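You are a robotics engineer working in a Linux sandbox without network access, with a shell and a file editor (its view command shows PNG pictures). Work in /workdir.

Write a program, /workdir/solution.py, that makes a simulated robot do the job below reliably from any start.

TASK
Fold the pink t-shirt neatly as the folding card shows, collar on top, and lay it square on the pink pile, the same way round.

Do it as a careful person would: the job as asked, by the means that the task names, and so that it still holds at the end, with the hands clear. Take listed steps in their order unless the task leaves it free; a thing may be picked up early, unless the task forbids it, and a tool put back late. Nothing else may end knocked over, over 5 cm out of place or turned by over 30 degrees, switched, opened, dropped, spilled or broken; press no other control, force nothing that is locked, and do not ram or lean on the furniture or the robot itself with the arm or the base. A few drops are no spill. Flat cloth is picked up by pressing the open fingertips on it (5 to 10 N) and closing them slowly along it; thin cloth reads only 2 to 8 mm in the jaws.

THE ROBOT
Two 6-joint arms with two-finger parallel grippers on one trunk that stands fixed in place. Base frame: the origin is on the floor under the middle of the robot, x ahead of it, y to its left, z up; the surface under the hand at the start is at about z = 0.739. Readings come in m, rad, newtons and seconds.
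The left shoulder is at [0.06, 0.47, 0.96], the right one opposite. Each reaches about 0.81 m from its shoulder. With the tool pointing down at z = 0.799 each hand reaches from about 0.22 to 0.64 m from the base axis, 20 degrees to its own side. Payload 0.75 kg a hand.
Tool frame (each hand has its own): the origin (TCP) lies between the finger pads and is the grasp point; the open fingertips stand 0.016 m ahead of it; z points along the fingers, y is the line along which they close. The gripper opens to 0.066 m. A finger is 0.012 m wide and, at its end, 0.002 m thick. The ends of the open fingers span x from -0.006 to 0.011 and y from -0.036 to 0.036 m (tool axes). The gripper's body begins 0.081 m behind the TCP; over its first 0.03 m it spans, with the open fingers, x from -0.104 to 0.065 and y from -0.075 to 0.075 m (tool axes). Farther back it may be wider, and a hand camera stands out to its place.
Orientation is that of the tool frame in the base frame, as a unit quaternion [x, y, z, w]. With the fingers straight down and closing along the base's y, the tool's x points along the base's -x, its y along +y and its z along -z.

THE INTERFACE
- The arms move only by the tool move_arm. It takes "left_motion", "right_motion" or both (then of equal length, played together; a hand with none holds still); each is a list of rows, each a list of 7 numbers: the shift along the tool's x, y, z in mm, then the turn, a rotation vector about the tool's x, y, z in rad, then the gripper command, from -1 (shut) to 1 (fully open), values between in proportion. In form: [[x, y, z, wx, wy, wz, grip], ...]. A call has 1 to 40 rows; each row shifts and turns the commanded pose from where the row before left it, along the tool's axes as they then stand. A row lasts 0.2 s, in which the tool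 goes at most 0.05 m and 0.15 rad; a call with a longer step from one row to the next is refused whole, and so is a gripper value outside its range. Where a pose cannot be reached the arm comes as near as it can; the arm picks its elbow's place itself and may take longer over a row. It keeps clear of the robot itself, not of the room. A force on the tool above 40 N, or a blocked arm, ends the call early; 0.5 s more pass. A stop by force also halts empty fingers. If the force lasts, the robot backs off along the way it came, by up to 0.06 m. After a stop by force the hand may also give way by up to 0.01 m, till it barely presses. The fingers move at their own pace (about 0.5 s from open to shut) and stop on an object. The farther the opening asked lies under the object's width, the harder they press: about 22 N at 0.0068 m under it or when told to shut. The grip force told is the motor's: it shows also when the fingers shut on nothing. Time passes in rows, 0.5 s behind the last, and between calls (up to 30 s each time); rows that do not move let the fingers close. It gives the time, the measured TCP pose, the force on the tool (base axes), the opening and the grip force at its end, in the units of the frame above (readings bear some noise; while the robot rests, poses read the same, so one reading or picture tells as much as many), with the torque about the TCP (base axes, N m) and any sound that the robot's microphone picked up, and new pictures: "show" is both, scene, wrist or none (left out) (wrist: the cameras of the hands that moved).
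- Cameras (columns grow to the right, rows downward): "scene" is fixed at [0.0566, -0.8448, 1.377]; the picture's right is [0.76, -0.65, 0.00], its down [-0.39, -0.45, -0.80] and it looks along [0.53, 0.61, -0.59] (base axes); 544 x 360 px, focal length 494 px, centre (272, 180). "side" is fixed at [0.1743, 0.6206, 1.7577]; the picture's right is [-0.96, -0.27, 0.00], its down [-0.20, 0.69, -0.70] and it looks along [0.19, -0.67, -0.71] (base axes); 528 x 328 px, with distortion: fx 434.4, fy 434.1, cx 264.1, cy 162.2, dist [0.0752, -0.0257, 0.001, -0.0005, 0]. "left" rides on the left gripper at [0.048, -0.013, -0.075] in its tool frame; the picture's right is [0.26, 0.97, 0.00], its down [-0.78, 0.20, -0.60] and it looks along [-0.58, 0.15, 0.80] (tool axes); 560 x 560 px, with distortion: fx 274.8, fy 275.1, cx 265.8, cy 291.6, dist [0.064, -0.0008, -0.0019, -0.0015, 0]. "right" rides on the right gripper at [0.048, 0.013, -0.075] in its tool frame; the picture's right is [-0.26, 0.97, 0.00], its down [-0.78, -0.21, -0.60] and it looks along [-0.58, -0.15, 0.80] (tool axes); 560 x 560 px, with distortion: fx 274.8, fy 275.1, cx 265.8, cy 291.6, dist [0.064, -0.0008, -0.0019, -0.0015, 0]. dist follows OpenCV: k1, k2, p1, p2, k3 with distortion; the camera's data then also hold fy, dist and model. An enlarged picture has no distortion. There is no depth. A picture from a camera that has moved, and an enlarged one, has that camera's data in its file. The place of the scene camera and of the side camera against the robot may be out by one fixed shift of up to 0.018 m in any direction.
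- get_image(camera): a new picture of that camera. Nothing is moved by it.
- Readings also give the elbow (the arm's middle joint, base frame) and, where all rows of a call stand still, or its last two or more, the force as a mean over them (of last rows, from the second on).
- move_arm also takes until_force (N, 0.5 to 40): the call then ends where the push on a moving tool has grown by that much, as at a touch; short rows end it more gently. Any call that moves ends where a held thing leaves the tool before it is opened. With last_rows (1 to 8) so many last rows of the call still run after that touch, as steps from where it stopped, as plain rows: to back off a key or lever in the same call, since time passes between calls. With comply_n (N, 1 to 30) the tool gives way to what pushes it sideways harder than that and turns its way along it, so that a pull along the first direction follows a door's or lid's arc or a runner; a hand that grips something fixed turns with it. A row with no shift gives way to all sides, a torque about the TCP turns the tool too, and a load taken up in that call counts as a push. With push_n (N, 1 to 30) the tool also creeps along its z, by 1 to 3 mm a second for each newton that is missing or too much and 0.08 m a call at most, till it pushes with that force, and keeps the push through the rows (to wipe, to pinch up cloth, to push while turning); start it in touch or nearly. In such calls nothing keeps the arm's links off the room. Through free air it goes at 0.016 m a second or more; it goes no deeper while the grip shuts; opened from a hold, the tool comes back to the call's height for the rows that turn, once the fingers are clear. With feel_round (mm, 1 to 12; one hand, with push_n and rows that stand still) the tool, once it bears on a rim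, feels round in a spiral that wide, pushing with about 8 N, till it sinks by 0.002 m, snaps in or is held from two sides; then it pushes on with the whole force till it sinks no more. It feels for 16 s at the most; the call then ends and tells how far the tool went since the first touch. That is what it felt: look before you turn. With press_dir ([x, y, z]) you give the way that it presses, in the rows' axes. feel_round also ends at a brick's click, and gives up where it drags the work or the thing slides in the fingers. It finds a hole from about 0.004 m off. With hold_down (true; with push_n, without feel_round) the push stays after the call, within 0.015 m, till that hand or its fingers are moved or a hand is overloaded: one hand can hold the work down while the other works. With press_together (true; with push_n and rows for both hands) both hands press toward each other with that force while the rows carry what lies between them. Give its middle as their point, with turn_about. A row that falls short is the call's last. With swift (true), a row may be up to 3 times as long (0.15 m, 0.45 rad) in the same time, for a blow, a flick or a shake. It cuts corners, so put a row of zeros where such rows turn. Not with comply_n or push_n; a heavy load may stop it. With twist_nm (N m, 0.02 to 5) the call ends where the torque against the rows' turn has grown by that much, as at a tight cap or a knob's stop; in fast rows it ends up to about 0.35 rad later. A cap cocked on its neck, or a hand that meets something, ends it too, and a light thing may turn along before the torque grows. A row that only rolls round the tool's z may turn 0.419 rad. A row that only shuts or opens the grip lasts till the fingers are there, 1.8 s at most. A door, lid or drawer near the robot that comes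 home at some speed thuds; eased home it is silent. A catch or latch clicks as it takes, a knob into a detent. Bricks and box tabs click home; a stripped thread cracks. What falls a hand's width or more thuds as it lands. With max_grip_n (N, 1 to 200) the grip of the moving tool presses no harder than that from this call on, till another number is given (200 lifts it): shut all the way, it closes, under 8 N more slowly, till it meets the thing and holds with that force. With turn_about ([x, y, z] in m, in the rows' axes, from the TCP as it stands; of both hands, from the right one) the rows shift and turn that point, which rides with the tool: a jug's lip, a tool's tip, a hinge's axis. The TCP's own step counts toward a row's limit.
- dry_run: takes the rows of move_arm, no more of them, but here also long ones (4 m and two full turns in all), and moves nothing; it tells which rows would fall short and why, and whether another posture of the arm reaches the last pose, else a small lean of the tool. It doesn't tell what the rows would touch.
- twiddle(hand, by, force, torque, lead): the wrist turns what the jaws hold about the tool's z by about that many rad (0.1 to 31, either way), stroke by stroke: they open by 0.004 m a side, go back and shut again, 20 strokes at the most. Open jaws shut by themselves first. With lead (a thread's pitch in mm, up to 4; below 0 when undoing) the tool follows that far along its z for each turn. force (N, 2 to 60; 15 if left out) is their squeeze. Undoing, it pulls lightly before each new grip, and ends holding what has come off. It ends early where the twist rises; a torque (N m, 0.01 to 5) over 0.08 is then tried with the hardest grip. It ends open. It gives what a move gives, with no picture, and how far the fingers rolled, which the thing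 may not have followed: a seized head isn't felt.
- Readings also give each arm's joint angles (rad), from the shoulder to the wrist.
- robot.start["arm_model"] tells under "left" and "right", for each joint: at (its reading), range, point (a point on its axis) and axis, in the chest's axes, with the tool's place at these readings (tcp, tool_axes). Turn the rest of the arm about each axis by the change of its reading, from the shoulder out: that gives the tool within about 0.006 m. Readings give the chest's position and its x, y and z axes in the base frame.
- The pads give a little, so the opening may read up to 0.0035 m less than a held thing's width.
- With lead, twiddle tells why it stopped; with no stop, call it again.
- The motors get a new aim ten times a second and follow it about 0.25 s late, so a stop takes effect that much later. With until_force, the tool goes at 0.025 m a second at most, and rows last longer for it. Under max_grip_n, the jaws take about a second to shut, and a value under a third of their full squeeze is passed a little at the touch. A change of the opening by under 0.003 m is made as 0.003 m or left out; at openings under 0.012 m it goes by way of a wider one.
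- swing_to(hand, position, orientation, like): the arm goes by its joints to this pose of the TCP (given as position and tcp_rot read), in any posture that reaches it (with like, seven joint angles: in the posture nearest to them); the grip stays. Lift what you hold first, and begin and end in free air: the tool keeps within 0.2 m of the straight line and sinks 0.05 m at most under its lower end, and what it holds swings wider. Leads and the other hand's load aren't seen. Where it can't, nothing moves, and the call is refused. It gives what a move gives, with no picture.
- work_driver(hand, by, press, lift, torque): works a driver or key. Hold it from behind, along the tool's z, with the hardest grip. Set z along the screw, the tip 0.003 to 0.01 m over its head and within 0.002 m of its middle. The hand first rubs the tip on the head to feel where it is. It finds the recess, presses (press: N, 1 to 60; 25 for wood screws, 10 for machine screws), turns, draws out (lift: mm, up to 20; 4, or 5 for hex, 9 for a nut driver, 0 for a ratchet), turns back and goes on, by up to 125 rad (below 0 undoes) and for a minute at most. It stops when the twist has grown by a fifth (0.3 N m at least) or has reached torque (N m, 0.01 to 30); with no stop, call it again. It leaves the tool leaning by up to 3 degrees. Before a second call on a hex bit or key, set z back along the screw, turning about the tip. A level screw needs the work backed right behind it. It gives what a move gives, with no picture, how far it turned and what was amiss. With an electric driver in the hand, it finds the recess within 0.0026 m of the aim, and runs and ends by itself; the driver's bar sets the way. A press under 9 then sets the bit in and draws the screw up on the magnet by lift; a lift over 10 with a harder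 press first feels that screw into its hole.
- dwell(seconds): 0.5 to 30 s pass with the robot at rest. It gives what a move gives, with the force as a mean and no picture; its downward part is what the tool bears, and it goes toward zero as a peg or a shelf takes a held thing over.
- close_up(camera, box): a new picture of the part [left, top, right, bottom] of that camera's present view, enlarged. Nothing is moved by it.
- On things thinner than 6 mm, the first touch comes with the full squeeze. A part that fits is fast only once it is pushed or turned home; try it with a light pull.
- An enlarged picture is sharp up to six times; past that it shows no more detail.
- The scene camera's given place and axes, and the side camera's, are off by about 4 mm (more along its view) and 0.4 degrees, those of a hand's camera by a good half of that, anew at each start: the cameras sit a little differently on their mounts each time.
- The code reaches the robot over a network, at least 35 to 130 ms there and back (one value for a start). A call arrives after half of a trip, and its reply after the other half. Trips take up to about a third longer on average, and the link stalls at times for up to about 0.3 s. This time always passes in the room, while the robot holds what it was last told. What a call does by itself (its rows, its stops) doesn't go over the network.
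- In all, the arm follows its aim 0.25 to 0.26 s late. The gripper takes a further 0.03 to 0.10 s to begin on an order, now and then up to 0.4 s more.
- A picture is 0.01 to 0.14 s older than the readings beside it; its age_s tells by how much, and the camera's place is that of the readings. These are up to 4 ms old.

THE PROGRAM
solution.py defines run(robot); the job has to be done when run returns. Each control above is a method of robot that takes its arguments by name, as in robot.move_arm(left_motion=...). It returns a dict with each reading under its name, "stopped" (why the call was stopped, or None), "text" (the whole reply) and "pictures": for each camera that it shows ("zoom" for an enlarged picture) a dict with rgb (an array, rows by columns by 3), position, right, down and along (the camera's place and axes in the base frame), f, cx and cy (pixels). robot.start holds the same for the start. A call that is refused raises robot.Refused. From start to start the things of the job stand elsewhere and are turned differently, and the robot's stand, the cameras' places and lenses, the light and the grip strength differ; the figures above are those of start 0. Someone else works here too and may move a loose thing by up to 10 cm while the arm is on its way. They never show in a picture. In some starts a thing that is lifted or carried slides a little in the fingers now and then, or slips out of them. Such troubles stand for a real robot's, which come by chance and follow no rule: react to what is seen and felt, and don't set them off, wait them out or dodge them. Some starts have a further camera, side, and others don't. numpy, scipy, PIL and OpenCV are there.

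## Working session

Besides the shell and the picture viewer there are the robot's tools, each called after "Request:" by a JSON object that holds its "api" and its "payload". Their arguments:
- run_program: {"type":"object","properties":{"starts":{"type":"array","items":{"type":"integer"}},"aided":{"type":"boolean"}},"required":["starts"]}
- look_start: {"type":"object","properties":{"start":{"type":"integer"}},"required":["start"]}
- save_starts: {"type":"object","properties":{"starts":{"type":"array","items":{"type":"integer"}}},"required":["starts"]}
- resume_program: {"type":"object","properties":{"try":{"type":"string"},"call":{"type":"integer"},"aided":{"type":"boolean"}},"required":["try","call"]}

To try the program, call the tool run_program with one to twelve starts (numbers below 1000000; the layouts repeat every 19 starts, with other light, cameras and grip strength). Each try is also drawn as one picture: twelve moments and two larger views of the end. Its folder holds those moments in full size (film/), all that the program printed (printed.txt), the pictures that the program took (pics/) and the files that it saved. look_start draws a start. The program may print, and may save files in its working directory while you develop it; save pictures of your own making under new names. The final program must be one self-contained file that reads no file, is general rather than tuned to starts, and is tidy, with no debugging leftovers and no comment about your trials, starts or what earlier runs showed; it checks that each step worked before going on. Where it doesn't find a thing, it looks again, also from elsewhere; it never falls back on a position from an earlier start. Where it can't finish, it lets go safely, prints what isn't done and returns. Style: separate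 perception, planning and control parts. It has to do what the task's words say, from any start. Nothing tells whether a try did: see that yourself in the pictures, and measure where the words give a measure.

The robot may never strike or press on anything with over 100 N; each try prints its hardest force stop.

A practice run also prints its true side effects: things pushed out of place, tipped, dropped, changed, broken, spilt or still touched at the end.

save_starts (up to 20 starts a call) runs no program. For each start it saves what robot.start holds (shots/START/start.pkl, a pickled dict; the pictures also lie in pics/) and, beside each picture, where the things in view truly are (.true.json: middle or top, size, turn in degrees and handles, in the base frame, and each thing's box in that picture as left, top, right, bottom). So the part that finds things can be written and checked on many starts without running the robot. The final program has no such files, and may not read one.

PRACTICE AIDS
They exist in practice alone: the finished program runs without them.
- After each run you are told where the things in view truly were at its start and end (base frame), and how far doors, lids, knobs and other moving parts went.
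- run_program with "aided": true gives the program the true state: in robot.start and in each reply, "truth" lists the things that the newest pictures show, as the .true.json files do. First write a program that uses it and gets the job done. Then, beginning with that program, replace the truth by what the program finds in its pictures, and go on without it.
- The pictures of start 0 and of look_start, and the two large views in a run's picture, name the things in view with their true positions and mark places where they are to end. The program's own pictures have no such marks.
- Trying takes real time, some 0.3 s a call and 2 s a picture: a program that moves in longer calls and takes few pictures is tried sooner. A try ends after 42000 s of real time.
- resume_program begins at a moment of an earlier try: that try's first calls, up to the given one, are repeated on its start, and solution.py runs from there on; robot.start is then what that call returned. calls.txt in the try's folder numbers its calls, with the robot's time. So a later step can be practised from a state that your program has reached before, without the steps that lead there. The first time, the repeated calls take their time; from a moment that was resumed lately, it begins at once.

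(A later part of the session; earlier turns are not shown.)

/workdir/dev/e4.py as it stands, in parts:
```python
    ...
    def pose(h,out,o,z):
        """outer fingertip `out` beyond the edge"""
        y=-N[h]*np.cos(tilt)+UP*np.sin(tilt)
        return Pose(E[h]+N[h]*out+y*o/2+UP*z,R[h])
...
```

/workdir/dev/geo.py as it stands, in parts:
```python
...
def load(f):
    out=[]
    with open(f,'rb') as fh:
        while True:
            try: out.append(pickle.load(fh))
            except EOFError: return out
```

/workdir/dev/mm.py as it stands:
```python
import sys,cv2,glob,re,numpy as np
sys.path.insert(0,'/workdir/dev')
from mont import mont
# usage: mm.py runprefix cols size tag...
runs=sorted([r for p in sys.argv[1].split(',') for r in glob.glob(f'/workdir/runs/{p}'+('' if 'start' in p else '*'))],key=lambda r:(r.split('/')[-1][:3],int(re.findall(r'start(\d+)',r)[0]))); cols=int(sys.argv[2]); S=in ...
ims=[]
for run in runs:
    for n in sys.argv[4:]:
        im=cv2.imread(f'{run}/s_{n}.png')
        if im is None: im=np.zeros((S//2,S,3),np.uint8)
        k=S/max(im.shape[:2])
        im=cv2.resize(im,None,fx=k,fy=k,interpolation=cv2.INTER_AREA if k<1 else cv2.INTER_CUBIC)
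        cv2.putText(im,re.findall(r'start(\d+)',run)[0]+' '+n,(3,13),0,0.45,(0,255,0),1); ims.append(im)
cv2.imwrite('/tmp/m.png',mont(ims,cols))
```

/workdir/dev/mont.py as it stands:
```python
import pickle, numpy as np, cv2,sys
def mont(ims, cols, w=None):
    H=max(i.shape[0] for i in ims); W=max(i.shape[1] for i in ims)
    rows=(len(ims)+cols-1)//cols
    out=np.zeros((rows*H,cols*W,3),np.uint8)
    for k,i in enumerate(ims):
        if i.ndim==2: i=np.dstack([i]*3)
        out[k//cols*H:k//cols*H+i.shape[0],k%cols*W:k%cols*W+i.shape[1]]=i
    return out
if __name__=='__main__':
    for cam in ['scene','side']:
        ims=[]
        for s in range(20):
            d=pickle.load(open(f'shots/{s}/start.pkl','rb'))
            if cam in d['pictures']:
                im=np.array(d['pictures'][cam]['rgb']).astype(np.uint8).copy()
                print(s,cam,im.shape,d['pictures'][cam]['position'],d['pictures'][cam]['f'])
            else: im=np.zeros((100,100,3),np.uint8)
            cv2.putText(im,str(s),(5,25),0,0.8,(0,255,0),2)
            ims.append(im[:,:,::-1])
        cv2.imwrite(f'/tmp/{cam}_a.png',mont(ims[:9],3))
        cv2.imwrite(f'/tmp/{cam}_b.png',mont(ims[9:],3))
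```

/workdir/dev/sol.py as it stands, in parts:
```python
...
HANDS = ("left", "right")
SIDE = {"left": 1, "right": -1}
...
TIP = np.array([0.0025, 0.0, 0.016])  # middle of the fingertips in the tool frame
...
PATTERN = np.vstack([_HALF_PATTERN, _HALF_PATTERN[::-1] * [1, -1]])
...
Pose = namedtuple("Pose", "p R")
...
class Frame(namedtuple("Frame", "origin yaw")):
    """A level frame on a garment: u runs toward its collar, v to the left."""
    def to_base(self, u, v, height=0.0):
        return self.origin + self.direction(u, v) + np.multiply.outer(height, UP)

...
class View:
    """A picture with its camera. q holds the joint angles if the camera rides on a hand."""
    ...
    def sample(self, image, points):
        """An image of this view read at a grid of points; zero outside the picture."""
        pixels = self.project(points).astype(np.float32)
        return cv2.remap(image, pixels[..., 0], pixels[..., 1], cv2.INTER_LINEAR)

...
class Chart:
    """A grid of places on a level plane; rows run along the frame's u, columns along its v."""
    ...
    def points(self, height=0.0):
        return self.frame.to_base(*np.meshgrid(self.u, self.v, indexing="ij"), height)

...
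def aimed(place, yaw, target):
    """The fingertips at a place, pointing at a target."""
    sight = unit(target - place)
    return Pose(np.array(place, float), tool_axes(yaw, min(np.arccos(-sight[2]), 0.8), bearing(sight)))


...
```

Request:
{"api": "run_program", "payload": {"starts": [0,1,2,3,4,5,6,7,8,9,10,11], "aided": true}}

```text
start 0: the program ran to its end; ended at 94 s after 93 calls; force stops 0; side effects: none; picture: runs/007_start0/film.png
truly, at the start (base frame, m): pink t-shirt middle [0.481, 0.065, 0.742], its own corners (two of the hem, then the upper outer ends) [[0.246, -0.031, 0.741], [0.32, 0.261, 0.742], [0.636, 0.263, 0.742], [0.523, -0.183, 0.742]], the middle of its top edge [0.656, 0.02, 0.741], 100% lying open; folded pink t-shirt middle [0.414, -0.42, 0.77], turned -107.0 degrees; folded pink t-shirt middle [0.418, -0.417, 0.749], turned -109.0 degrees
truly, at the end (base frame, m): pink t-shirt middle [0.456, 0.021, 0.746], its own corners (two of the hem, then the upper outer ends) [[0.259, -0.056, 0.747], [0.252, 0.07, 0.753], [0.554, -0.013, 0.756], [0.546, 0.079, 0.745]], the middle of its top edge [0.635, 0.025, 0.741], 57% lying open; folded pink t-shirt middle [0.414, -0.42, 0.77], turned -107.0 degrees; folded pink t-shirt middle [0.418, -0.417, 0.749], turned -109.0 degrees; folding card middle [0.712, -0.442, 0.872], turned -99.0 degrees
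A (239,106,-1.9) 0.77 ([[15, -155], [16, 144], [316, 223], [314, -236], [395, -6]], 9)
R open [0.0038, 0.0]
B (269,26,-4.9) 0.77 ([[9, -72], [11, 151], [319, 222], [305, 54], [388, -9]], 26)
B2 (271,-58,9.0) 0.81 ([[8, -67], [8, 149], [316, 221], [302, 51], [385, -13]], 25)
L open [0.0024, 0.0022]
C (245,28,1.3) 0.63 ([[12, -84], [8, 42], [308, -48], [302, 44], [390, -12]], 25)

start 1: the program ran to its end; ended at 106 s after 99 calls; force stops 0; side effects: none; picture: runs/007_start1/film.png
truly, at the start (base frame, m): pink t-shirt middle [0.425, 0.074, 0.743], its own corners (two of the hem, then the upper outer ends) [[0.234, -0.094, 0.742], [0.208, 0.206, 0.743], [0.506, 0.312, 0.744], [0.546, -0.147, 0.744]], the middle of its top edge [0.604, 0.09, 0.742], 100% lying open; folded pink t-shirt middle [0.5, -0.379, 0.771], turned -109.0 degrees; folded pink t-shirt middle [0.502, -0.377, 0.751], turned -111.0 degrees
truly, at the end (base frame, m): pink t-shirt middle [0.428, 0.032, 0.746], its own corners (two of the hem, then the upper outer ends) [[0.236, -0.023, 0.755], [0.237, 0.062, 0.762], [0.504, 0.233, 0.743], [0.534, 0.039, 0.757]], the middle of its top edge [0.606, 0.021, 0.742], 74% lying open; folded pink t-shirt middle [0.5, -0.379, 0.771], turned -109.0 degrees; folded pink t-shirt middle [0.502, -0.377, 0.751], turned -111.0 degrees; folding card middle [0.776, -0.366, 0.873], turned -89.0 degrees
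A (234,95,-0.1) 0.78 ([[12, -157], [5, 144], [306, 227], [306, -233], [385, -3]], 5)
R open [0.0022, 0.0018]
B (238,-9,5.6) 0.81 ([[13, -24], [-2, 147], [304, 227], [311, 27], [382, 3]], 18)
B2 (267,-60,10.2) 0.58 ([[7, -30], [-2, 147], [271, 240], [300, 42], [372, 21]], 17)
L open [0.0, 0.0022]
C (226,10,0.6) 0.70 ([[10, -33], [12, 52], [280, 220], [308, 25], [380, 7]], 23)

start 2: the program ran to its end; ended at 116 s after 103 calls; force stops 0; side effects: none; picture: runs/007_start2/film.png
truly, at the start (base frame, m): pink t-shirt middle [0.454, -0.11, 0.748], its own corners (two of the hem, then the upper outer ends) [[0.257, -0.27, 0.747], [0.242, 0.03, 0.748], [0.544, 0.125, 0.749], [0.567, -0.335, 0.749]], the middle of its top edge [0.634, -0.101, 0.747], 100% lying open; folded pink t-shirt middle [0.327, -0.517, 0.776], turned -87.0 degrees; folded pink t-shirt middle [0.332, -0.508, 0.756], turned -89.0 degrees
truly, at the end (base frame, m): pink t-shirt middle [0.457, 0.001, 0.752], its own corners (two of the hem, then the upper outer ends) [[0.257, -0.051, 0.766], [0.263, 0.04, 0.769], [0.562, -0.037, 0.759], [0.553, 0.053, 0.754]], the middle of its top edge [0.634, -0.004, 0.747], 55% lying open
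A (236,92,0.9) 0.88 ([[14, -157], [2, 143], [308, 230], [310, -230], [388, 0]], 6)
R open [0.0034, 0.002]
B (235,-18,5.5) 0.90 ([[8, -52], [5, 151], [310, 228], [304, 57], [384, 1]], 25)
B2 (263,-70,13.0) 0.56 ([[12, -46], [15, 156], [307, 231], [304, 60], [384, 1]], 25)
L open [0.0037, 0.0024]
C (251,6,-0.1) 0.68 ([[7, -57], [12, 34], [312, -42], [302, 48], [383, -9]], 25)

start 3: the program ran to its end; ended at 117 s after 105 calls; force stops 0; side effects: none; picture: runs/007_start3/film.png
truly, at the start (base frame, m): pink t-shirt middle [0.426, -0.112, 0.736], its own corners (two of the hem, then the upper outer ends) [[0.205, -0.238, 0.736], [0.239, 0.061, 0.736], [0.552, 0.105, 0.737], [0.5, -0.352, 0.737]], the middle of its top edge [0.605, -0.132, 0.735], 100% lying open; folded pink t-shirt middle [0.379, -0.537, 0.764], turned -83.0 degrees; folded pink t-shirt middle [0.385, -0.53, 0.744], turned -86.0 degrees; folding card middle [0.686, -0.485, 0.866], turned -86.0 degrees
truly, at the end (base frame, m): pink t-shirt middle [0.437, 0.027, 0.738], its own corners (two of the hem, then the upper outer ends) [[0.247, -0.043, 0.758], [0.232, 0.121, 0.744], [0.526, 0.235, 0.735], [0.539, 0.041, 0.742]], the middle of its top edge [0.616, 0.01, 0.735], 79% lying open
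A (236,98,-1.1) 0.84 ([[16, -161], [-1, 139], [304, 228], [305, -232], [384, -1]], 11)
R open [0.0023, 0.0042]
B (232,-23,6.7) 0.82 ([[6, -51], [-1, 151], [307, 230], [303, 36], [380, 0]], 30)
B2 (258,-68,12.5) 0.55 ([[15, -46], [15, 158], [293, 236], [304, 46], [380, 11]], 28)
L open [0.0, 0.0023]
C (238,-2,1.3) 0.67 ([[9, -41], [-3, 123], [294, 230], [302, 36], [379, 3]], 29)

start 4: the program ran to its end; ended at 90 s after 89 calls; force stops 0; side effects: none; picture: runs/007_start4/film.png
truly, at the start (base frame, m): pink t-shirt middle [0.452, -0.059, 0.746], its own corners (two of the hem, then the upper outer ends) [[0.246, -0.208, 0.745], [0.248, 0.093, 0.746], [0.555, 0.17, 0.746], [0.551, -0.29, 0.746]], the middle of its top edge [0.632, -0.06, 0.745], 100% lying open; folded pink t-shirt middle [0.405, -0.519, 0.774], turned -111.0 degrees; folded pink t-shirt middle [0.409, -0.517, 0.753], turned -114.0 degrees
truly, at the end (base frame, m): pink t-shirt middle [0.462, 0.011, 0.747], its own corners (two of the hem, then the upper outer ends) [[0.28, -0.106, 0.76], [0.244, 0.107, 0.748], [0.531, 0.224, 0.745], [0.574, 0.007, 0.756]], the middle of its top edge [0.639, 0.017, 0.745], 84% lying open
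A (237,95,-0.9) 0.86 ([[18, -161], [3, 139], [309, 226], [307, -233], [389, -4]], 11)
R open [0.0018, 0.0]
B (265,22,-5.2) 0.66 ([[5, -65], [-2, 159], [301, 243], [317, 10], [378, 13]], 23)
B2 (269,-58,9.8) 0.65 ([[8, -56], [0, 164], [308, 239], [314, 6], [376, 6]], 21)
L open [0.0, 0.0]
C (250,32,7.5) 0.60 ([[12, -140], [4, 76], [304, 154], [318, -67], [384, -65]], 21)

start 5: the program ran to its end; ended at 105 s after 105 calls; force stops 0; side effects: none; picture: runs/007_start5/film.png
truly, at the start (base frame, m): pink t-shirt middle [0.413, 0.034, 0.743], its own corners (two of the hem, then the upper outer ends) [[0.199, -0.103, 0.742], [0.219, 0.197, 0.743], [0.529, 0.257, 0.743], [0.499, -0.203, 0.743]], the middle of its top edge [0.593, 0.022, 0.742], 100% lying open; folded pink t-shirt middle [0.406, -0.392, 0.771], turned -115.0 degrees; folded pink t-shirt middle [0.408, -0.391, 0.75], turned -118.0 degrees; folding card middle [0.724, -0.333, 0.873], turned -100.0 degrees
truly, at the end (base frame, m): pink t-shirt middle [0.475, -0.01, 0.748], its own corners (two of the hem, then the upper outer ends) [[0.276, -0.083, 0.754], [0.284, 0.091, 0.757], [0.552, -0.048, 0.771], [0.565, 0.04, 0.75]], the middle of its top edge [0.651, 0.001, 0.742], 57% lying open; folded pink t-shirt middle [0.406, -0.392, 0.771], turned -115.0 degrees; folded pink t-shirt middle [0.408, -0.391, 0.75], turned -118.0 degrees; folding card middle [0.724, -0.333, 0.873], turned -100.0 degrees
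A (226,115,-6.6) 0.73 ([[42, -168], [2, 131], [307, 233], [312, -226], [390, 4]], 21)
R open [0.0022, 0.0]
B (259,48,-2.8) 0.77 ([[0, -60], [5, 155], [312, 229], [306, 45], [383, -2]], 20)
B2 (268,-65,11.7) 0.60 ([[-2, -55], [16, 164], [305, 236], [299, 54], [382, 7]], 20)
L open [0.0014, 0.0]
C (278,3,-2.2) 0.46 ([[1, -86], [2, 89], [276, -40], [285, 49], [373, 13]], 31)

start 6: the program ran to its end; ended at 99 s after 98 calls; force stops 0; side effects: none; picture: runs/007_start6/film.png
truly, at the start (base frame, m): pink t-shirt middle [0.411, 0.066, 0.746], its own corners (two of the hem, then the upper outer ends) [[0.225, -0.107, 0.745], [0.19, 0.192, 0.746], [0.484, 0.307, 0.746], [0.538, -0.151, 0.746]], the middle of its top edge [0.59, 0.087, 0.745], 100% lying open; folded pink t-shirt middle [0.38, -0.455, 0.774], turned -99.0 degrees; folded pink t-shirt middle [0.385, -0.451, 0.753], turned -101.0 degrees; folding card middle [0.636, -0.406, 0.876], turned -87.0 degrees
truly, at the end (base frame, m): pink t-shirt middle [0.473, -0.018, 0.751], its own corners (two of the hem, then the upper outer ends) [[0.309, -0.127, 0.776], [0.268, 0.059, 0.76], [0.559, -0.036, 0.771], [0.557, 0.027, 0.761]], the middle of its top edge [0.646, 0.006, 0.745], 56% lying open; folding card middle [0.636, -0.406, 0.876], turned -87.0 degrees; folded pink t-shirt middle [0.38, -0.455, 0.774], turned -99.0 degrees; folded pink t-shirt middle [0.385, -0.451, 0.753], turned -101.0 degrees
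A (234,101,-1.4) 0.80 ([[20, -155], [3, 145], [308, 235], [308, -225], [387, 5]], 10)
R open [0.0021, 0.0021]
B (230,10,4.7) 0.79 ([[30, -86], [3, 155], [310, 234], [302, 52], [386, 6]], 35)
B2 (263,-71,14.5) 0.54 ([[34, -78], [24, 163], [299, 237], [302, 57], [387, 11]], 31)
L open [0.0024, 0.0]
C (271,-13,0.6) 0.46 ([[37, -114], [-2, 72], [288, -26], [287, 37], [375, 15]], 31)

start 7: the program ran to its end; ended at 102 s after 97 calls; force stops 0; side effects: none; picture: runs/007_start7/film.png
truly, at the start (base frame, m): pink t-shirt middle [0.446, -0.051, 0.744], its own corners (two of the hem, then the upper outer ends) [[0.269, -0.233, 0.744], [0.219, 0.064, 0.744], [0.508, 0.193, 0.745], [0.584, -0.261, 0.745]], the middle of its top edge [0.624, -0.02, 0.744], 100% lying open; folded pink t-shirt middle [0.403, -0.452, 0.772], turned -68.0 degrees; folded pink t-shirt middle [0.405, -0.441, 0.752], turned -71.0 degrees
truly, at the end (base frame, m): pink t-shirt middle [0.451, 0.039, 0.744], its own corners (two of the hem, then the upper outer ends) [[0.288, -0.146, 0.744], [0.218, 0.131, 0.744], [0.508, 0.277, 0.744], [0.6, -0.16, 0.746]], the middle of its top edge [0.625, 0.08, 0.744], 100% lying open; folded pink t-shirt middle [0.403, -0.452, 0.772], turned -68.0 degrees; folded pink t-shirt middle [0.405, -0.441, 0.752], turned -71.0 degrees
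A (238,91,0.3) 0.85 ([[15, -151], [0, 149], [305, 239], [307, -221], [386, 9]], 10)
R open [0.0018, 0.0]
[43] STOP stopped in row 6 (right hand): the held thing left the tool; the commanded pose is now the measured one []
B (245,29,-1.2) 0.61 ([[4, -78], [-12, 210], [291, 305], [308, -151], [377, 78]], 12)
B2 (268,-66,12.3) 0.62 ([[3, -76], [2, 220], [303, 295], [301, -156], [382, 71]], 10)
L open [0.0, 0.0]
C (239,49,9.8) 0.44 ([[15, -200], [-7, 85], [304, 179], [320, -267], [386, -35]], 17)

start 8: the program ran to its end; ended at 96 s after 85 calls; force stops 0; side effects: none; picture: runs/007_start8/film.png
truly, at the start (base frame, m): pink t-shirt middle [0.471, 0.095, 0.747], its own corners (two of the hem, then the upper outer ends) [[0.258, -0.044, 0.746], [0.275, 0.257, 0.747], [0.585, 0.319, 0.747], [0.559, -0.141, 0.748]], the middle of its top edge [0.651, 0.084, 0.746], 100% lying open; folded pink t-shirt middle [0.409, -0.335, 0.775], turned -98.0 degrees; folded pink t-shirt middle [0.414, -0.331, 0.754], turned -101.0 degrees
truly, at the end (base frame, m): pink t-shirt middle [0.458, 0.025, 0.751], its own corners (two of the hem, then the upper outer ends) [[0.258, -0.007, 0.762], [0.267, 0.084, 0.754], [0.555, -0.031, 0.761], [0.547, 0.089, 0.76]], the middle of its top edge [0.635, 0.022, 0.746], 53% lying open; folded pink t-shirt middle [0.409, -0.335, 0.775], turned -98.0 degrees; folded pink t-shirt middle [0.414, -0.331, 0.754], turned -101.0 degrees
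A (243,98,-0.0) 0.99 ([[5, -146], [4, 155], [307, 235], [308, -225], [386, 5]], 8)
R open [0.0022, 0.0037]
B (232,7,0.6) 0.72 ([[6, -14], [4, 154], [308, 234], [303, 76], [387, 5]], 21)
B2 (260,-60,12.1) 0.43 ([[11, -17], [18, 159], [308, 228], [304, 70], [387, -2]], 21)
L open [0.0022, 0.0026]
C (253,20,0.5) 0.68 ([[4, -27], [14, 63], [301, -54], [294, 66], [382, -2]], 29)

start 9: the program ran to its end; ended at 109 s after 102 calls; force stops 0; side effects: none; picture: runs/007_start9/film.png
truly, at the start (base frame, m): pink t-shirt middle [0.426, -0.003, 0.738], its own corners (two of the hem, then the upper outer ends) [[0.238, -0.174, 0.738], [0.206, 0.125, 0.739], [0.502, 0.237, 0.739], [0.551, -0.221, 0.739]], the middle of its top edge [0.605, 0.016, 0.738], 100% lying open; folded pink t-shirt middle [0.409, -0.4, 0.767], turned -87.0 degrees; folded pink t-shirt middle [0.414, -0.395, 0.746], turned -89.0 degrees; folding card middle [0.701, -0.404, 0.869], turned -87.0 degrees
truly, at the end (base frame, m): pink t-shirt middle [0.465, -0.008, 0.74], its own corners (two of the hem, then the upper outer ends) [[0.289, -0.112, 0.75], [0.243, 0.069, 0.738], [0.526, 0.204, 0.738], [0.554, 0.04, 0.752]], the middle of its top edge [0.646, -0.004, 0.738], 78% lying open; folded pink t-shirt middle [0.409, -0.4, 0.767], turned -87.0 degrees; folded pink t-shirt middle [0.414, -0.395, 0.746], turned -89.0 degrees; folding card middle [0.701, -0.404, 0.869], turned -87.0 degrees
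A (233,98,-1.8) 0.79 ([[21, -160], [5, 141], [312, 229], [309, -231], [390, -2]], 10)
R open [0.0019, 0.0027]
B (242,8,5.1) 0.78 ([[17, -30], [7, 150], [313, 224], [305, 58], [384, -3]], 24)
B2 (263,-71,15.7) 0.43 ([[18, -35], [27, 156], [306, 223], [308, 59], [389, -3]], 23)
L open [0.0, 0.0]
C (258,-14,12.0) 0.76 ([[10, -102], [3, 84], [307, 157], [301, -9], [382, -71]], 23)

start 10: the program ran to its end; ended at 103 s after 95 calls; force stops 0; side effects: none; picture: runs/007_start10/film.png
truly, at the start (base frame, m): pink t-shirt middle [0.406, 0.042, 0.751], its own corners (two of the hem, then the upper outer ends) [[0.203, -0.111, 0.751], [0.199, 0.19, 0.752], [0.504, 0.274, 0.752], [0.51, -0.187, 0.752]], the middle of its top edge [0.586, 0.045, 0.751], 100% lying open; folded pink t-shirt middle [0.379, -0.407, 0.78], turned -87.0 degrees; folded pink t-shirt middle [0.385, -0.401, 0.759], turned -90.0 degrees
truly, at the end (base frame, m): pink t-shirt middle [0.475, -0.01, 0.756], its own corners (two of the hem, then the upper outer ends) [[0.284, -0.081, 0.76], [0.273, 0.068, 0.764], [0.574, -0.041, 0.767], [0.568, 0.041, 0.755]], the middle of its top edge [0.65, 0.008, 0.751], 59% lying open; folded pink t-shirt middle [0.379, -0.407, 0.78], turned -87.0 degrees; folded pink t-shirt middle [0.385, -0.401, 0.759], turned -90.0 degrees; folding card middle [0.698, -0.46, 0.882], turned -88.0 degrees
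A (230,105,-2.9) 0.78 ([[21, -162], [7, 139], [313, 226], [309, -234], [390, -5]], 9)
R open [0.0023, 0.0]
B (261,27,-3.1) 0.84 ([[5, -65], [6, 154], [314, 223], [308, 39], [384, -8]], 20)
B2 (268,-62,10.4) 0.79 ([[7, -47], [9, 154], [311, 222], [306, 37], [382, -9]], 17)
L open [0.002, 0.0]
C (275,-14,3.8) 0.41 ([[4, -68], [3, 82], [296, -47], [296, 35], [375, -4]], 21)

start 11: the program ran to its end; ended at 94 s after 93 calls; force stops 0; side effects: none; picture: runs/007_start11/film.png
truly, at the start (base frame, m): pink t-shirt middle [0.418, 0.121, 0.744], its own corners (two of the hem, then the upper outer ends) [[0.237, -0.058, 0.743], [0.194, 0.24, 0.744], [0.485, 0.363, 0.744], [0.551, -0.093, 0.744]], the middle of its top edge [0.597, 0.146, 0.743], 100% lying open; folded pink t-shirt middle [0.374, -0.339, 0.772], turned -59.0 degrees; folded pink t-shirt middle [0.374, -0.332, 0.751], turned -61.0 degrees
truly, at the end (base frame, m): pink t-shirt middle [0.477, -0.022, 0.748], its own corners (two of the hem, then the upper outer ends) [[0.281, -0.136, 0.755], [0.282, 0.057, 0.752], [0.574, -0.037, 0.759], [0.554, 0.024, 0.749]], the middle of its top edge [0.653, -0.003, 0.743], 62% lying open; folded pink t-shirt middle [0.374, -0.339, 0.772], turned -59.0 degrees; folded pink t-shirt middle [0.374, -0.332, 0.751], turned -61.0 degrees; folding card middle [0.656, -0.389, 0.874], turned -88.0 degrees
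A (222,87,6.3) 0.67 ([[6, -132], [38, 167], [310, 235], [311, -225], [391, 5]], 20)
R open [0.0022, 0.0]
B (258,49,0.2) 0.70 ([[3, -82], [8, 159], [313, 236], [293, 47], [387, 9]], 19)
B2 (275,-80,16.0) 0.61 ([[-4, -63], [25, 176], [307, 240], [292, 53], [385, 11]], 18)
L open [0.0022, 0.0]
C (270,-8,-0.2) 0.58 ([[11, -128], [11, 65], [304, -28], [284, 33], [383, 6]], 30)
```

```bash
cd /workdir; python3 dev/mm.py 007 6 300 B C
```

```text
(no output)
```

View /tmp/m.png

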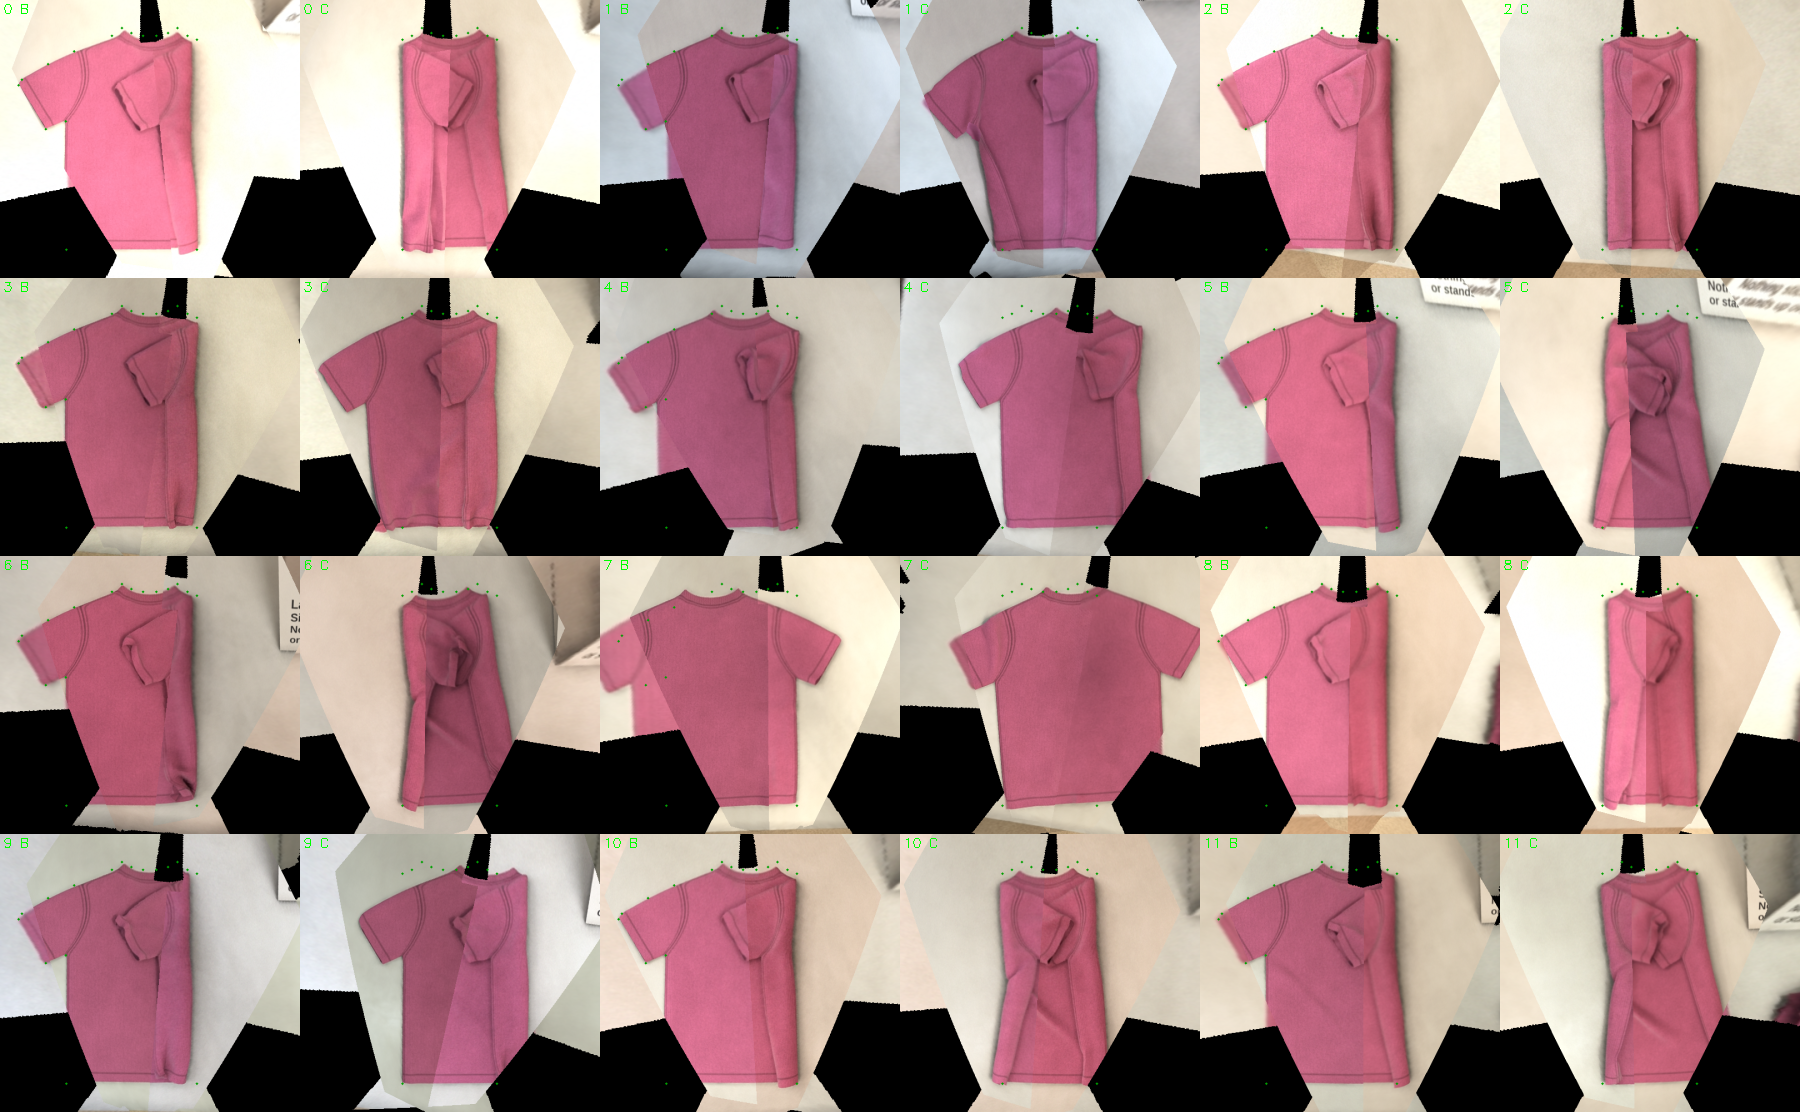

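```bash
cd /workdir; python3 dev/mm.py 007 8 200 Rl0 Rr0 Ll0 Lr0; cp /tmp/m.png /tmp/m1.png;  python3 dev/mm.py 007_start2,007_start8,007_start0 5 380 A Lb Ll2 Lr2 Cs; cut -c1-170 runs/007_start4/dev.txt | sed -n 19,45p
```

```text
calib (246,-53,-0.2) 0.9468822170900693 ([[1, -155], [2, 146], [309, 224], [306, -236], [386, -6]], 9)
[19] move 2s t=19.2 | l [405  58 795] e[-0.5  1.3  1.8] F[-5  7  1] o0.0 | r [ 405 -165  793] e[-0.3 -1.4 -0.3] F[-5 -4  1] o0.0 
[20] move 2s t=20.2 | l [404  57 756] e[-2.3  0.5  0.7] F[1 0 2] o0.0 | r [ 404 -165  752] e[-1.4 -1.3 -2.8] F[0 2 2] o0.0 
[21] move 12s t=21.1 | l [403  58 748] e[-3.   1.3  2.8] F[-4  5  6] o0.0 | r [ 405 -165  746] e[-0.6 -0.8  0.5] F[-1 -1  6] o0.0 
[22] move 52s t=24.0 | l [397 204 746] e[-2.6 -5.9  1.4] F[ 4 -4  1] o0.0 | r [405 -10 746] e[4.6 0.1 0.7] F[-7 -9  5] o0.0 
[23] move 13s t=25.2 | l [396 207 792] e[-4.1 -3.2 -3. ] F[ 0  0 -3] o0.0 | r [401 -11 789] e[ 0.9 -0.7 -6.4] F[ 5  6 -2] o0.0 
[24] move 3s t=28.5 | l [439 189 981] e[-1.1 -0.7 -1.8] F[-7  4 -2] o66.0 | r [ 441 -109  977] e[ 1.2  1.1 -5.6] F[ 1  2 -2] o66.0 
[25] get_ 1s t=None left
[26] get_ 1s t=None right
[27] clos 1s t=None scene
[28] move 2s t=32.1 | l [249 -51 802] e[-0.5 -0.9 -1. ] F[-4 10  0] o19.8 | r [ 530 -137  801] e[-0.7  1.2 -1.7] F[-10  -7   1] o25.1 
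[29] move 3s t=33.1 | l [249 -52 759] e[-0.5 -1.6 -0.4] F[ 0 -1  2] o19.8 | r [ 529 -138  756] e[-1.4  0.5 -2.9] F[1 2 3] o25.1 
[30] move 7s t=33.9 | l [248 -50 755] e[-1.4 -0.1 -4.4] F[ 2 -6 -1] o19.8 | r [ 531 -137  756] e[ 0.4  1.5 -3.2] F[-10  -8   2] o25.1 
[31] move 12s t=34.8 | r [ 528 -140  748] e[ -3.1  -1.6 -10.7] F[ 9  7 -2] o25.1 
[32] move 17s t=35.8 | l [249 -53 751] e[-0.5 -2.2  6.8] F[-1  2  8] o20.0 | r [ 531 -138  745] e[ 0.1 -0.2  1.1] F[-2 -2  6] o24.9 
[33] move 14s t=36.6 | r [ 531 -138  745] e[ 0.1 -0.2  2.3] F[-6 -4  7] o24.9 
[34] clos 2s t=None right
[35] clos 2s t=None left
[36] move 36s t=38.5 | l [249 -49 751] e[-0.5 -4.2  7. ] F[  3 -10   3] o0.0 | r [ 535 -133  745] e[ 4.1 -3.7  2.6] F[-9 -7  5] o2.0 
[37] move 29s t=40.2 | l [247 -19 782] e[-3.   2.1 -4.9] F[  4 -10  -2] o0.0 | r [529 -72 827] e[-2.3 -0.1 -8.6] F[ 5  4 -3] o1.8 
[38] move 27s t=42.0 | l [ 258 -136  787] e[3.7 0.4 0.6] F[ 1 -3  1] o0.0 | r [ 536 -183  827] e[-0.5 -0.4 -9.1] F[11  8 -1] o1.8 
[39] get_ 1s t=None left
[40] get_ 1s t=None right
R apex (270,-14,-4.1) 0.35 ([[-10, -99], [-16, 196], [292, 276], [288, -151], [366, 44]], 86)
[41] clos 2s t=None scene
[42] move 44s t=45.0 | l [279 -47 751] e[-3.2 -1.4 -2.1] F[ 1 -4  3] o0.0 | r [569  14 750] e[-0.9 -0.9 -3. ] F[-8 -8  6] o1.8 
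[43] move 15s t=45.8 | l [279 -47 751] e[-3.  -1.4 -2.1] F[ 1 -3  0] o0.0 | r [571  15 751] e[ 1.1  0.3 -2. ] F[4 4 1] o1.8 
```

View /tmp/m1.png

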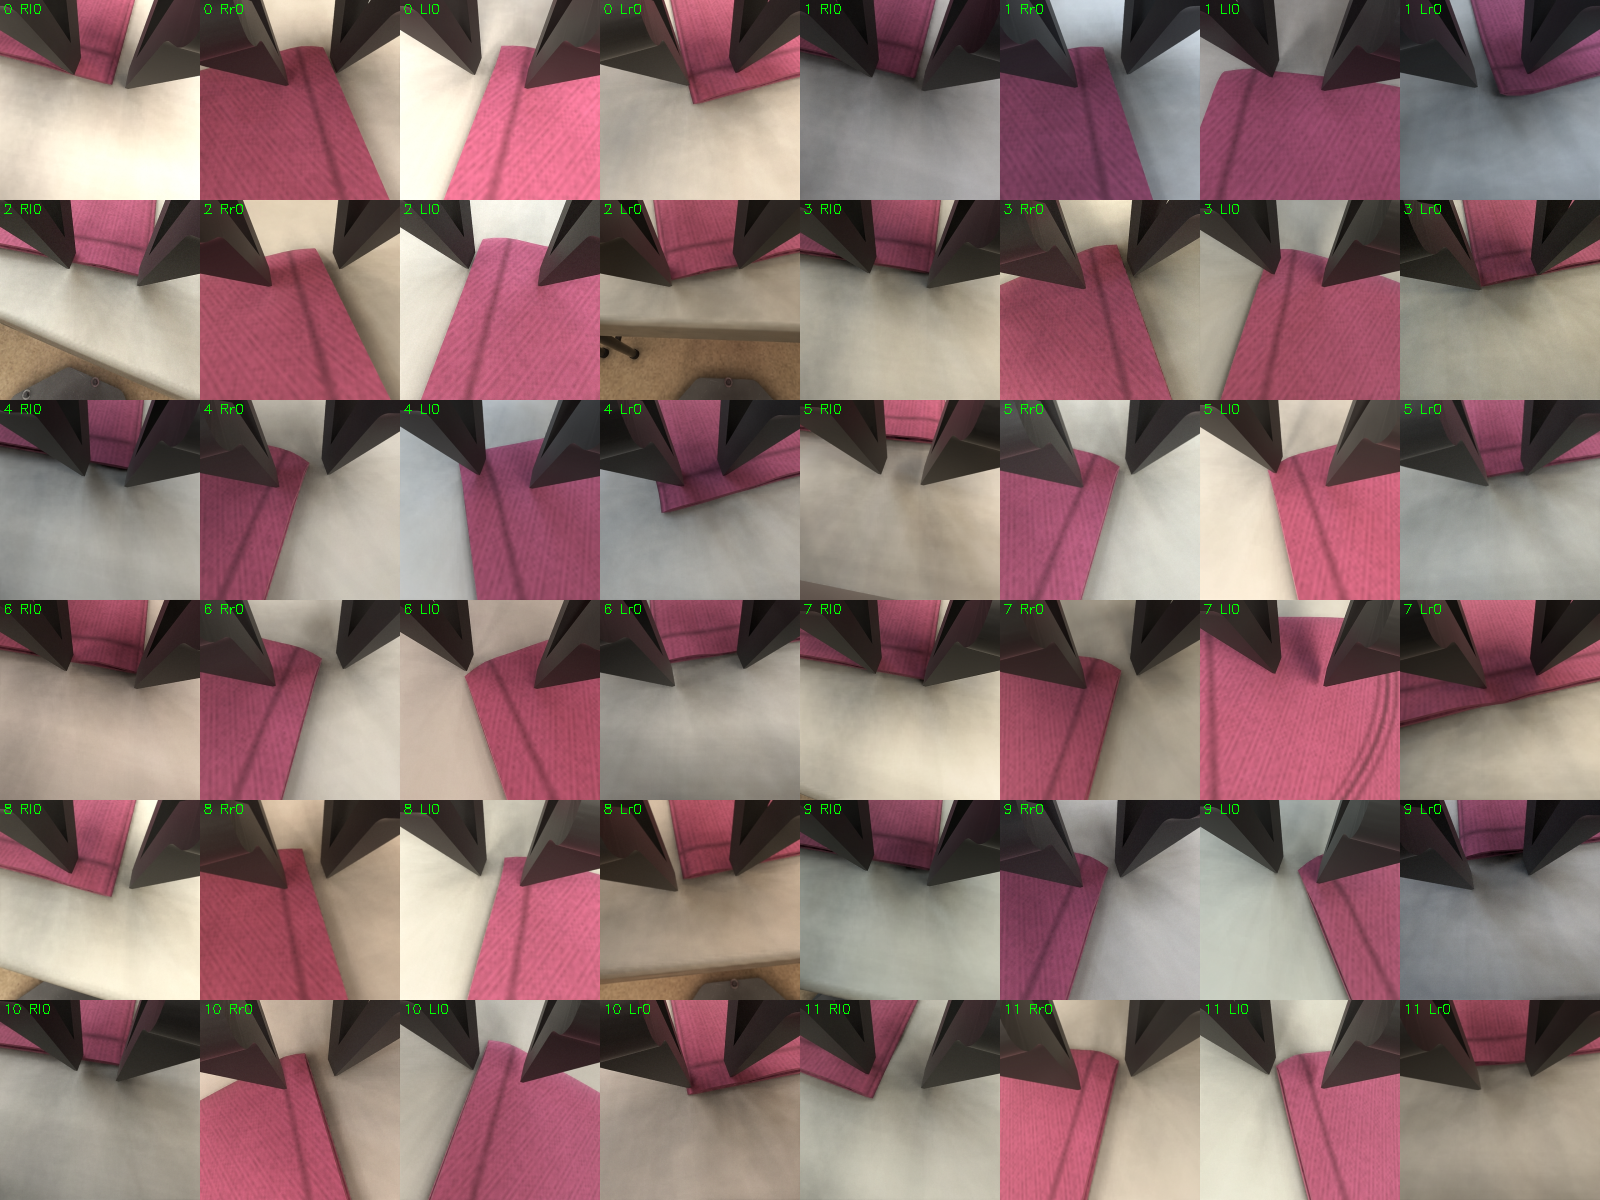

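View /tmp/m.png

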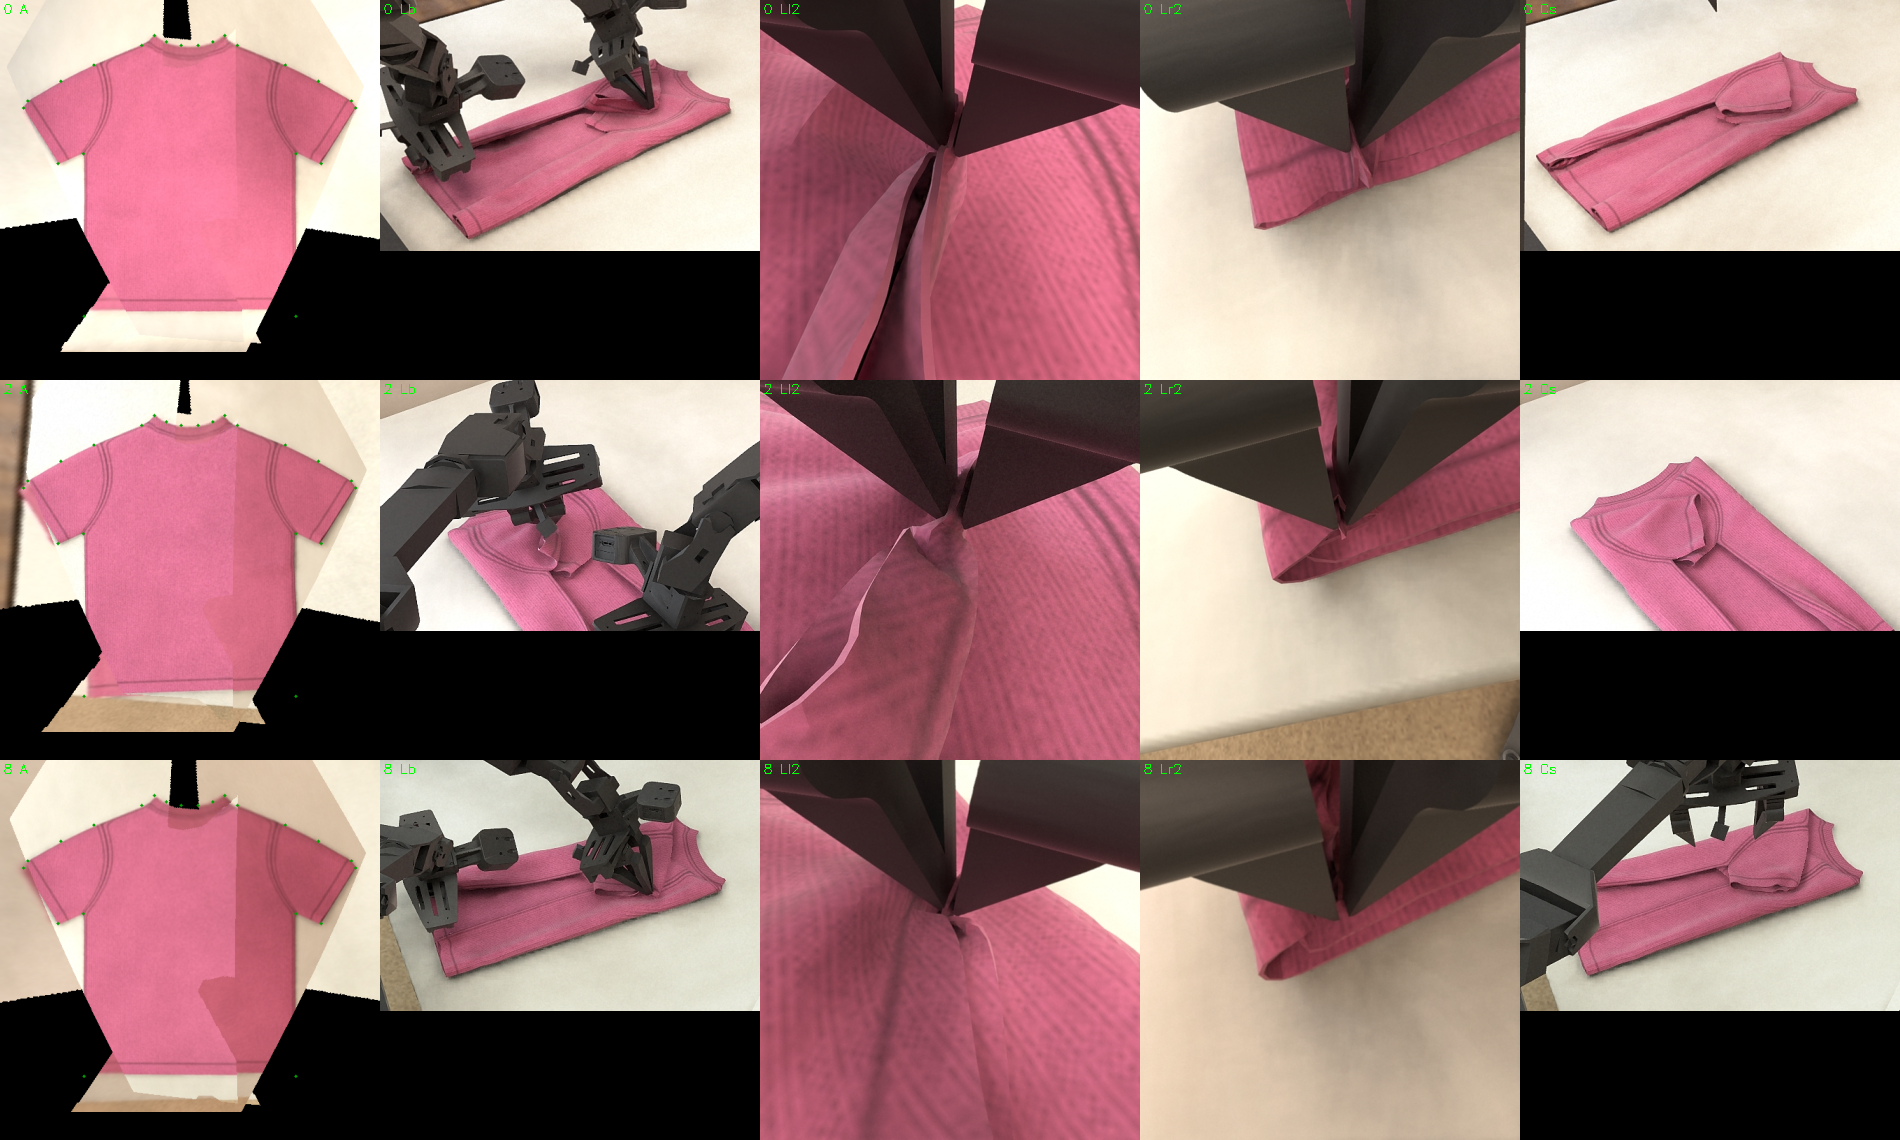

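```bash
cd /workdir; cat > /tmp/cov.py <<'E'
import sys,pickle; sys.path.insert(0,'/workdir/dev')
from sol import *
from mont import mont
st=pickle.load(open('/workdir/shots/0/start.pkl','rb'))
fr=Frame(np.array([0.24,0,0.74]),0); ch=Chart(fr,(-0.1,0.5),(-0.35,0.35),0.003); P=ch.points()
ims=[]
for yaw,y,hh,tv in [(-80,.15,.24,.09),(-75,.15,.27,.12),(-105,.15,.27,.12),(-105,.14,.29,.16),(-15,.12,.29,.1)]:
    im=np.zeros(P.shape,np.uint8)
    for i,h in enumerate(HANDS):
        v=View(h,st['pictures'][h]); T=Pose(np.array(st[h+'_position']),Rotation.from_quat(st[h+'_tcp_rot']).as_matrix())
        rel=Pose(T.R.T@(v.pose.p-T.p),T.R.T@v.pose.R)
        t=aimed(fr.to_base(0.19,SIDE[h]*y,hh),np.radians(yaw)*SIDE[h],fr.to_base(0.19,SIDE[h]*tv))
        v.pose=Pose(t.p+t.R@(rel.p-TIP),t.R@rel.R)
        im[...,i*2]=v.sample((~ndimage.binary_dilation(v.dark,iterations=6)).astype(np.float32),P)*200
    im=np.ascontiguousarray(im); cv2.polylines(im,[((PATTERN-[-0.1,-0.35])/0.003)[:,::-1].astype(np.int32)],1,(0,255,0)); ims.append(im[::-1,::-1])
cv2.imwrite('/tmp/m1.png',mont(ims,5))
E
python3 /tmp/cov.py; ls runs/004_start0/pics | tr '\n' ' ' | sed 's/[0-9]*_[a-z]*\.json//g; s/[0-9]*_[a-z]*\.true\.json//g'; sed -n 1,40p dev/e3.py
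```

```text
 000_left.png  000_right.png  000_scene.png  000_side.png  002_left.png  003_right.png  006_left.png  007_right.png  009_left.png  010_right.png  013_left.png  014_right.png  016_left.png  017_right.png  020_left.png  021_right.png  023_scene.png  024_side.png  025_right.png  027_right.png  029_right.png  032_right.png  034_right.png  037_right.png SURVEY = [((0.30, 0.16, 1.05), -20, (0.22, 0.00)), ((0.42, 0.20, 1.02), 25, (0.25, 0.05)),
          ((0.30, 0.26, 0.95), -60, (0.20, 0.05)), ((0.27, 0.14, 0.93), -10, (0.10, 0.05)),
          ((0.44, 0.24, 0.92), -85, (0.28, 0.10)), ((0.40, 0.14, 0.93), -20, (0.33, 0.03))]
def aimed(place, yaw, target):
    sight = unit(target - place)
    return Pose(np.array(place, float), tool_axes(yaw, min(np.arccos(-sight[2]), 0.8), bearing(sight)))
def run(robot):
    robot=Log(robot); rig=robot.rig=Rig(robot)
    print(os.getcwd(), os.path.exists('/workdir/dev/e3.py'))
    views=rig.views(robot.start)
    shirt=find_flat_shirt(views,NOMINAL_TABLE)
    for place,yaw,(u,v) in SURVEY:
        rig.glide({h:aimed(np.array(place)*[1,SIDE[h],1],np.radians(yaw)*SIDE[h],shirt.to_base(u,v*SIDE[h])) for h in HANDS})
        views+=rig.look(*HANDS)
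    rig.glide({h:Pose(np.array([0.3,0.5*SIDE[h],1.05]),tool_axes(0)) for h in HANDS})
    views+=rig.look('scene','side','right')
    t=time.process_time(); s2,share=rig.calibration.fit(views,shirt)
    C=np.array(truth(robot.start)['pink t-shirt']['own_corners']); o=C[:2].mean(0); yaw=bearing(C[2]-C[3]+C[1]-C[0])-np.pi/2
    print('coarse',shirt.origin-o,shirt.yaw-yaw,'fine',s2.origin-o,s2.yaw-yaw,share,time.process_time()-t)
    P=np.array(truth(robot.start)['folded pink t-shirt']['centre'])
    for H in rig.hands.values(): H.aim=H.tip
    for off,yaw,tg in [((0.04,0,0.2),0,(-0.04,0,0)),((0.02,0,0.18),0,(0.06,0,0)),((0,0.05,0.2),80,(0,0,0)),((0,0.14,0.15),0,(0,0,0)),((0,-0.05,0.2),-80,(0,0,0))]:
        rig.glide({'right':aimed(P+off,np.radians(yaw),P+tg)}); rig.look('right')
    # touch the bare table beside the shirt
    goals={'left':Pose(s2.to_base(0.1,0.22,0.05),tool_axes(0)),'right':Pose(np.r_[P[0],P[1]-0.16,s2.origin[2]+0.1],tool_axes(0))}
    rig.glide(goals,{h:0.02 for h in HANDS})
    rig.glide({h:Pose(np.r_[g.p[:2],s2.origin[2]+0.004],g.R) for h,g in goals.items()},step=0.015)
    rig.press(HANDS,8)
    print([rig.hands[h].tip.p[2]-s2.origin[2] for h in HANDS])
```

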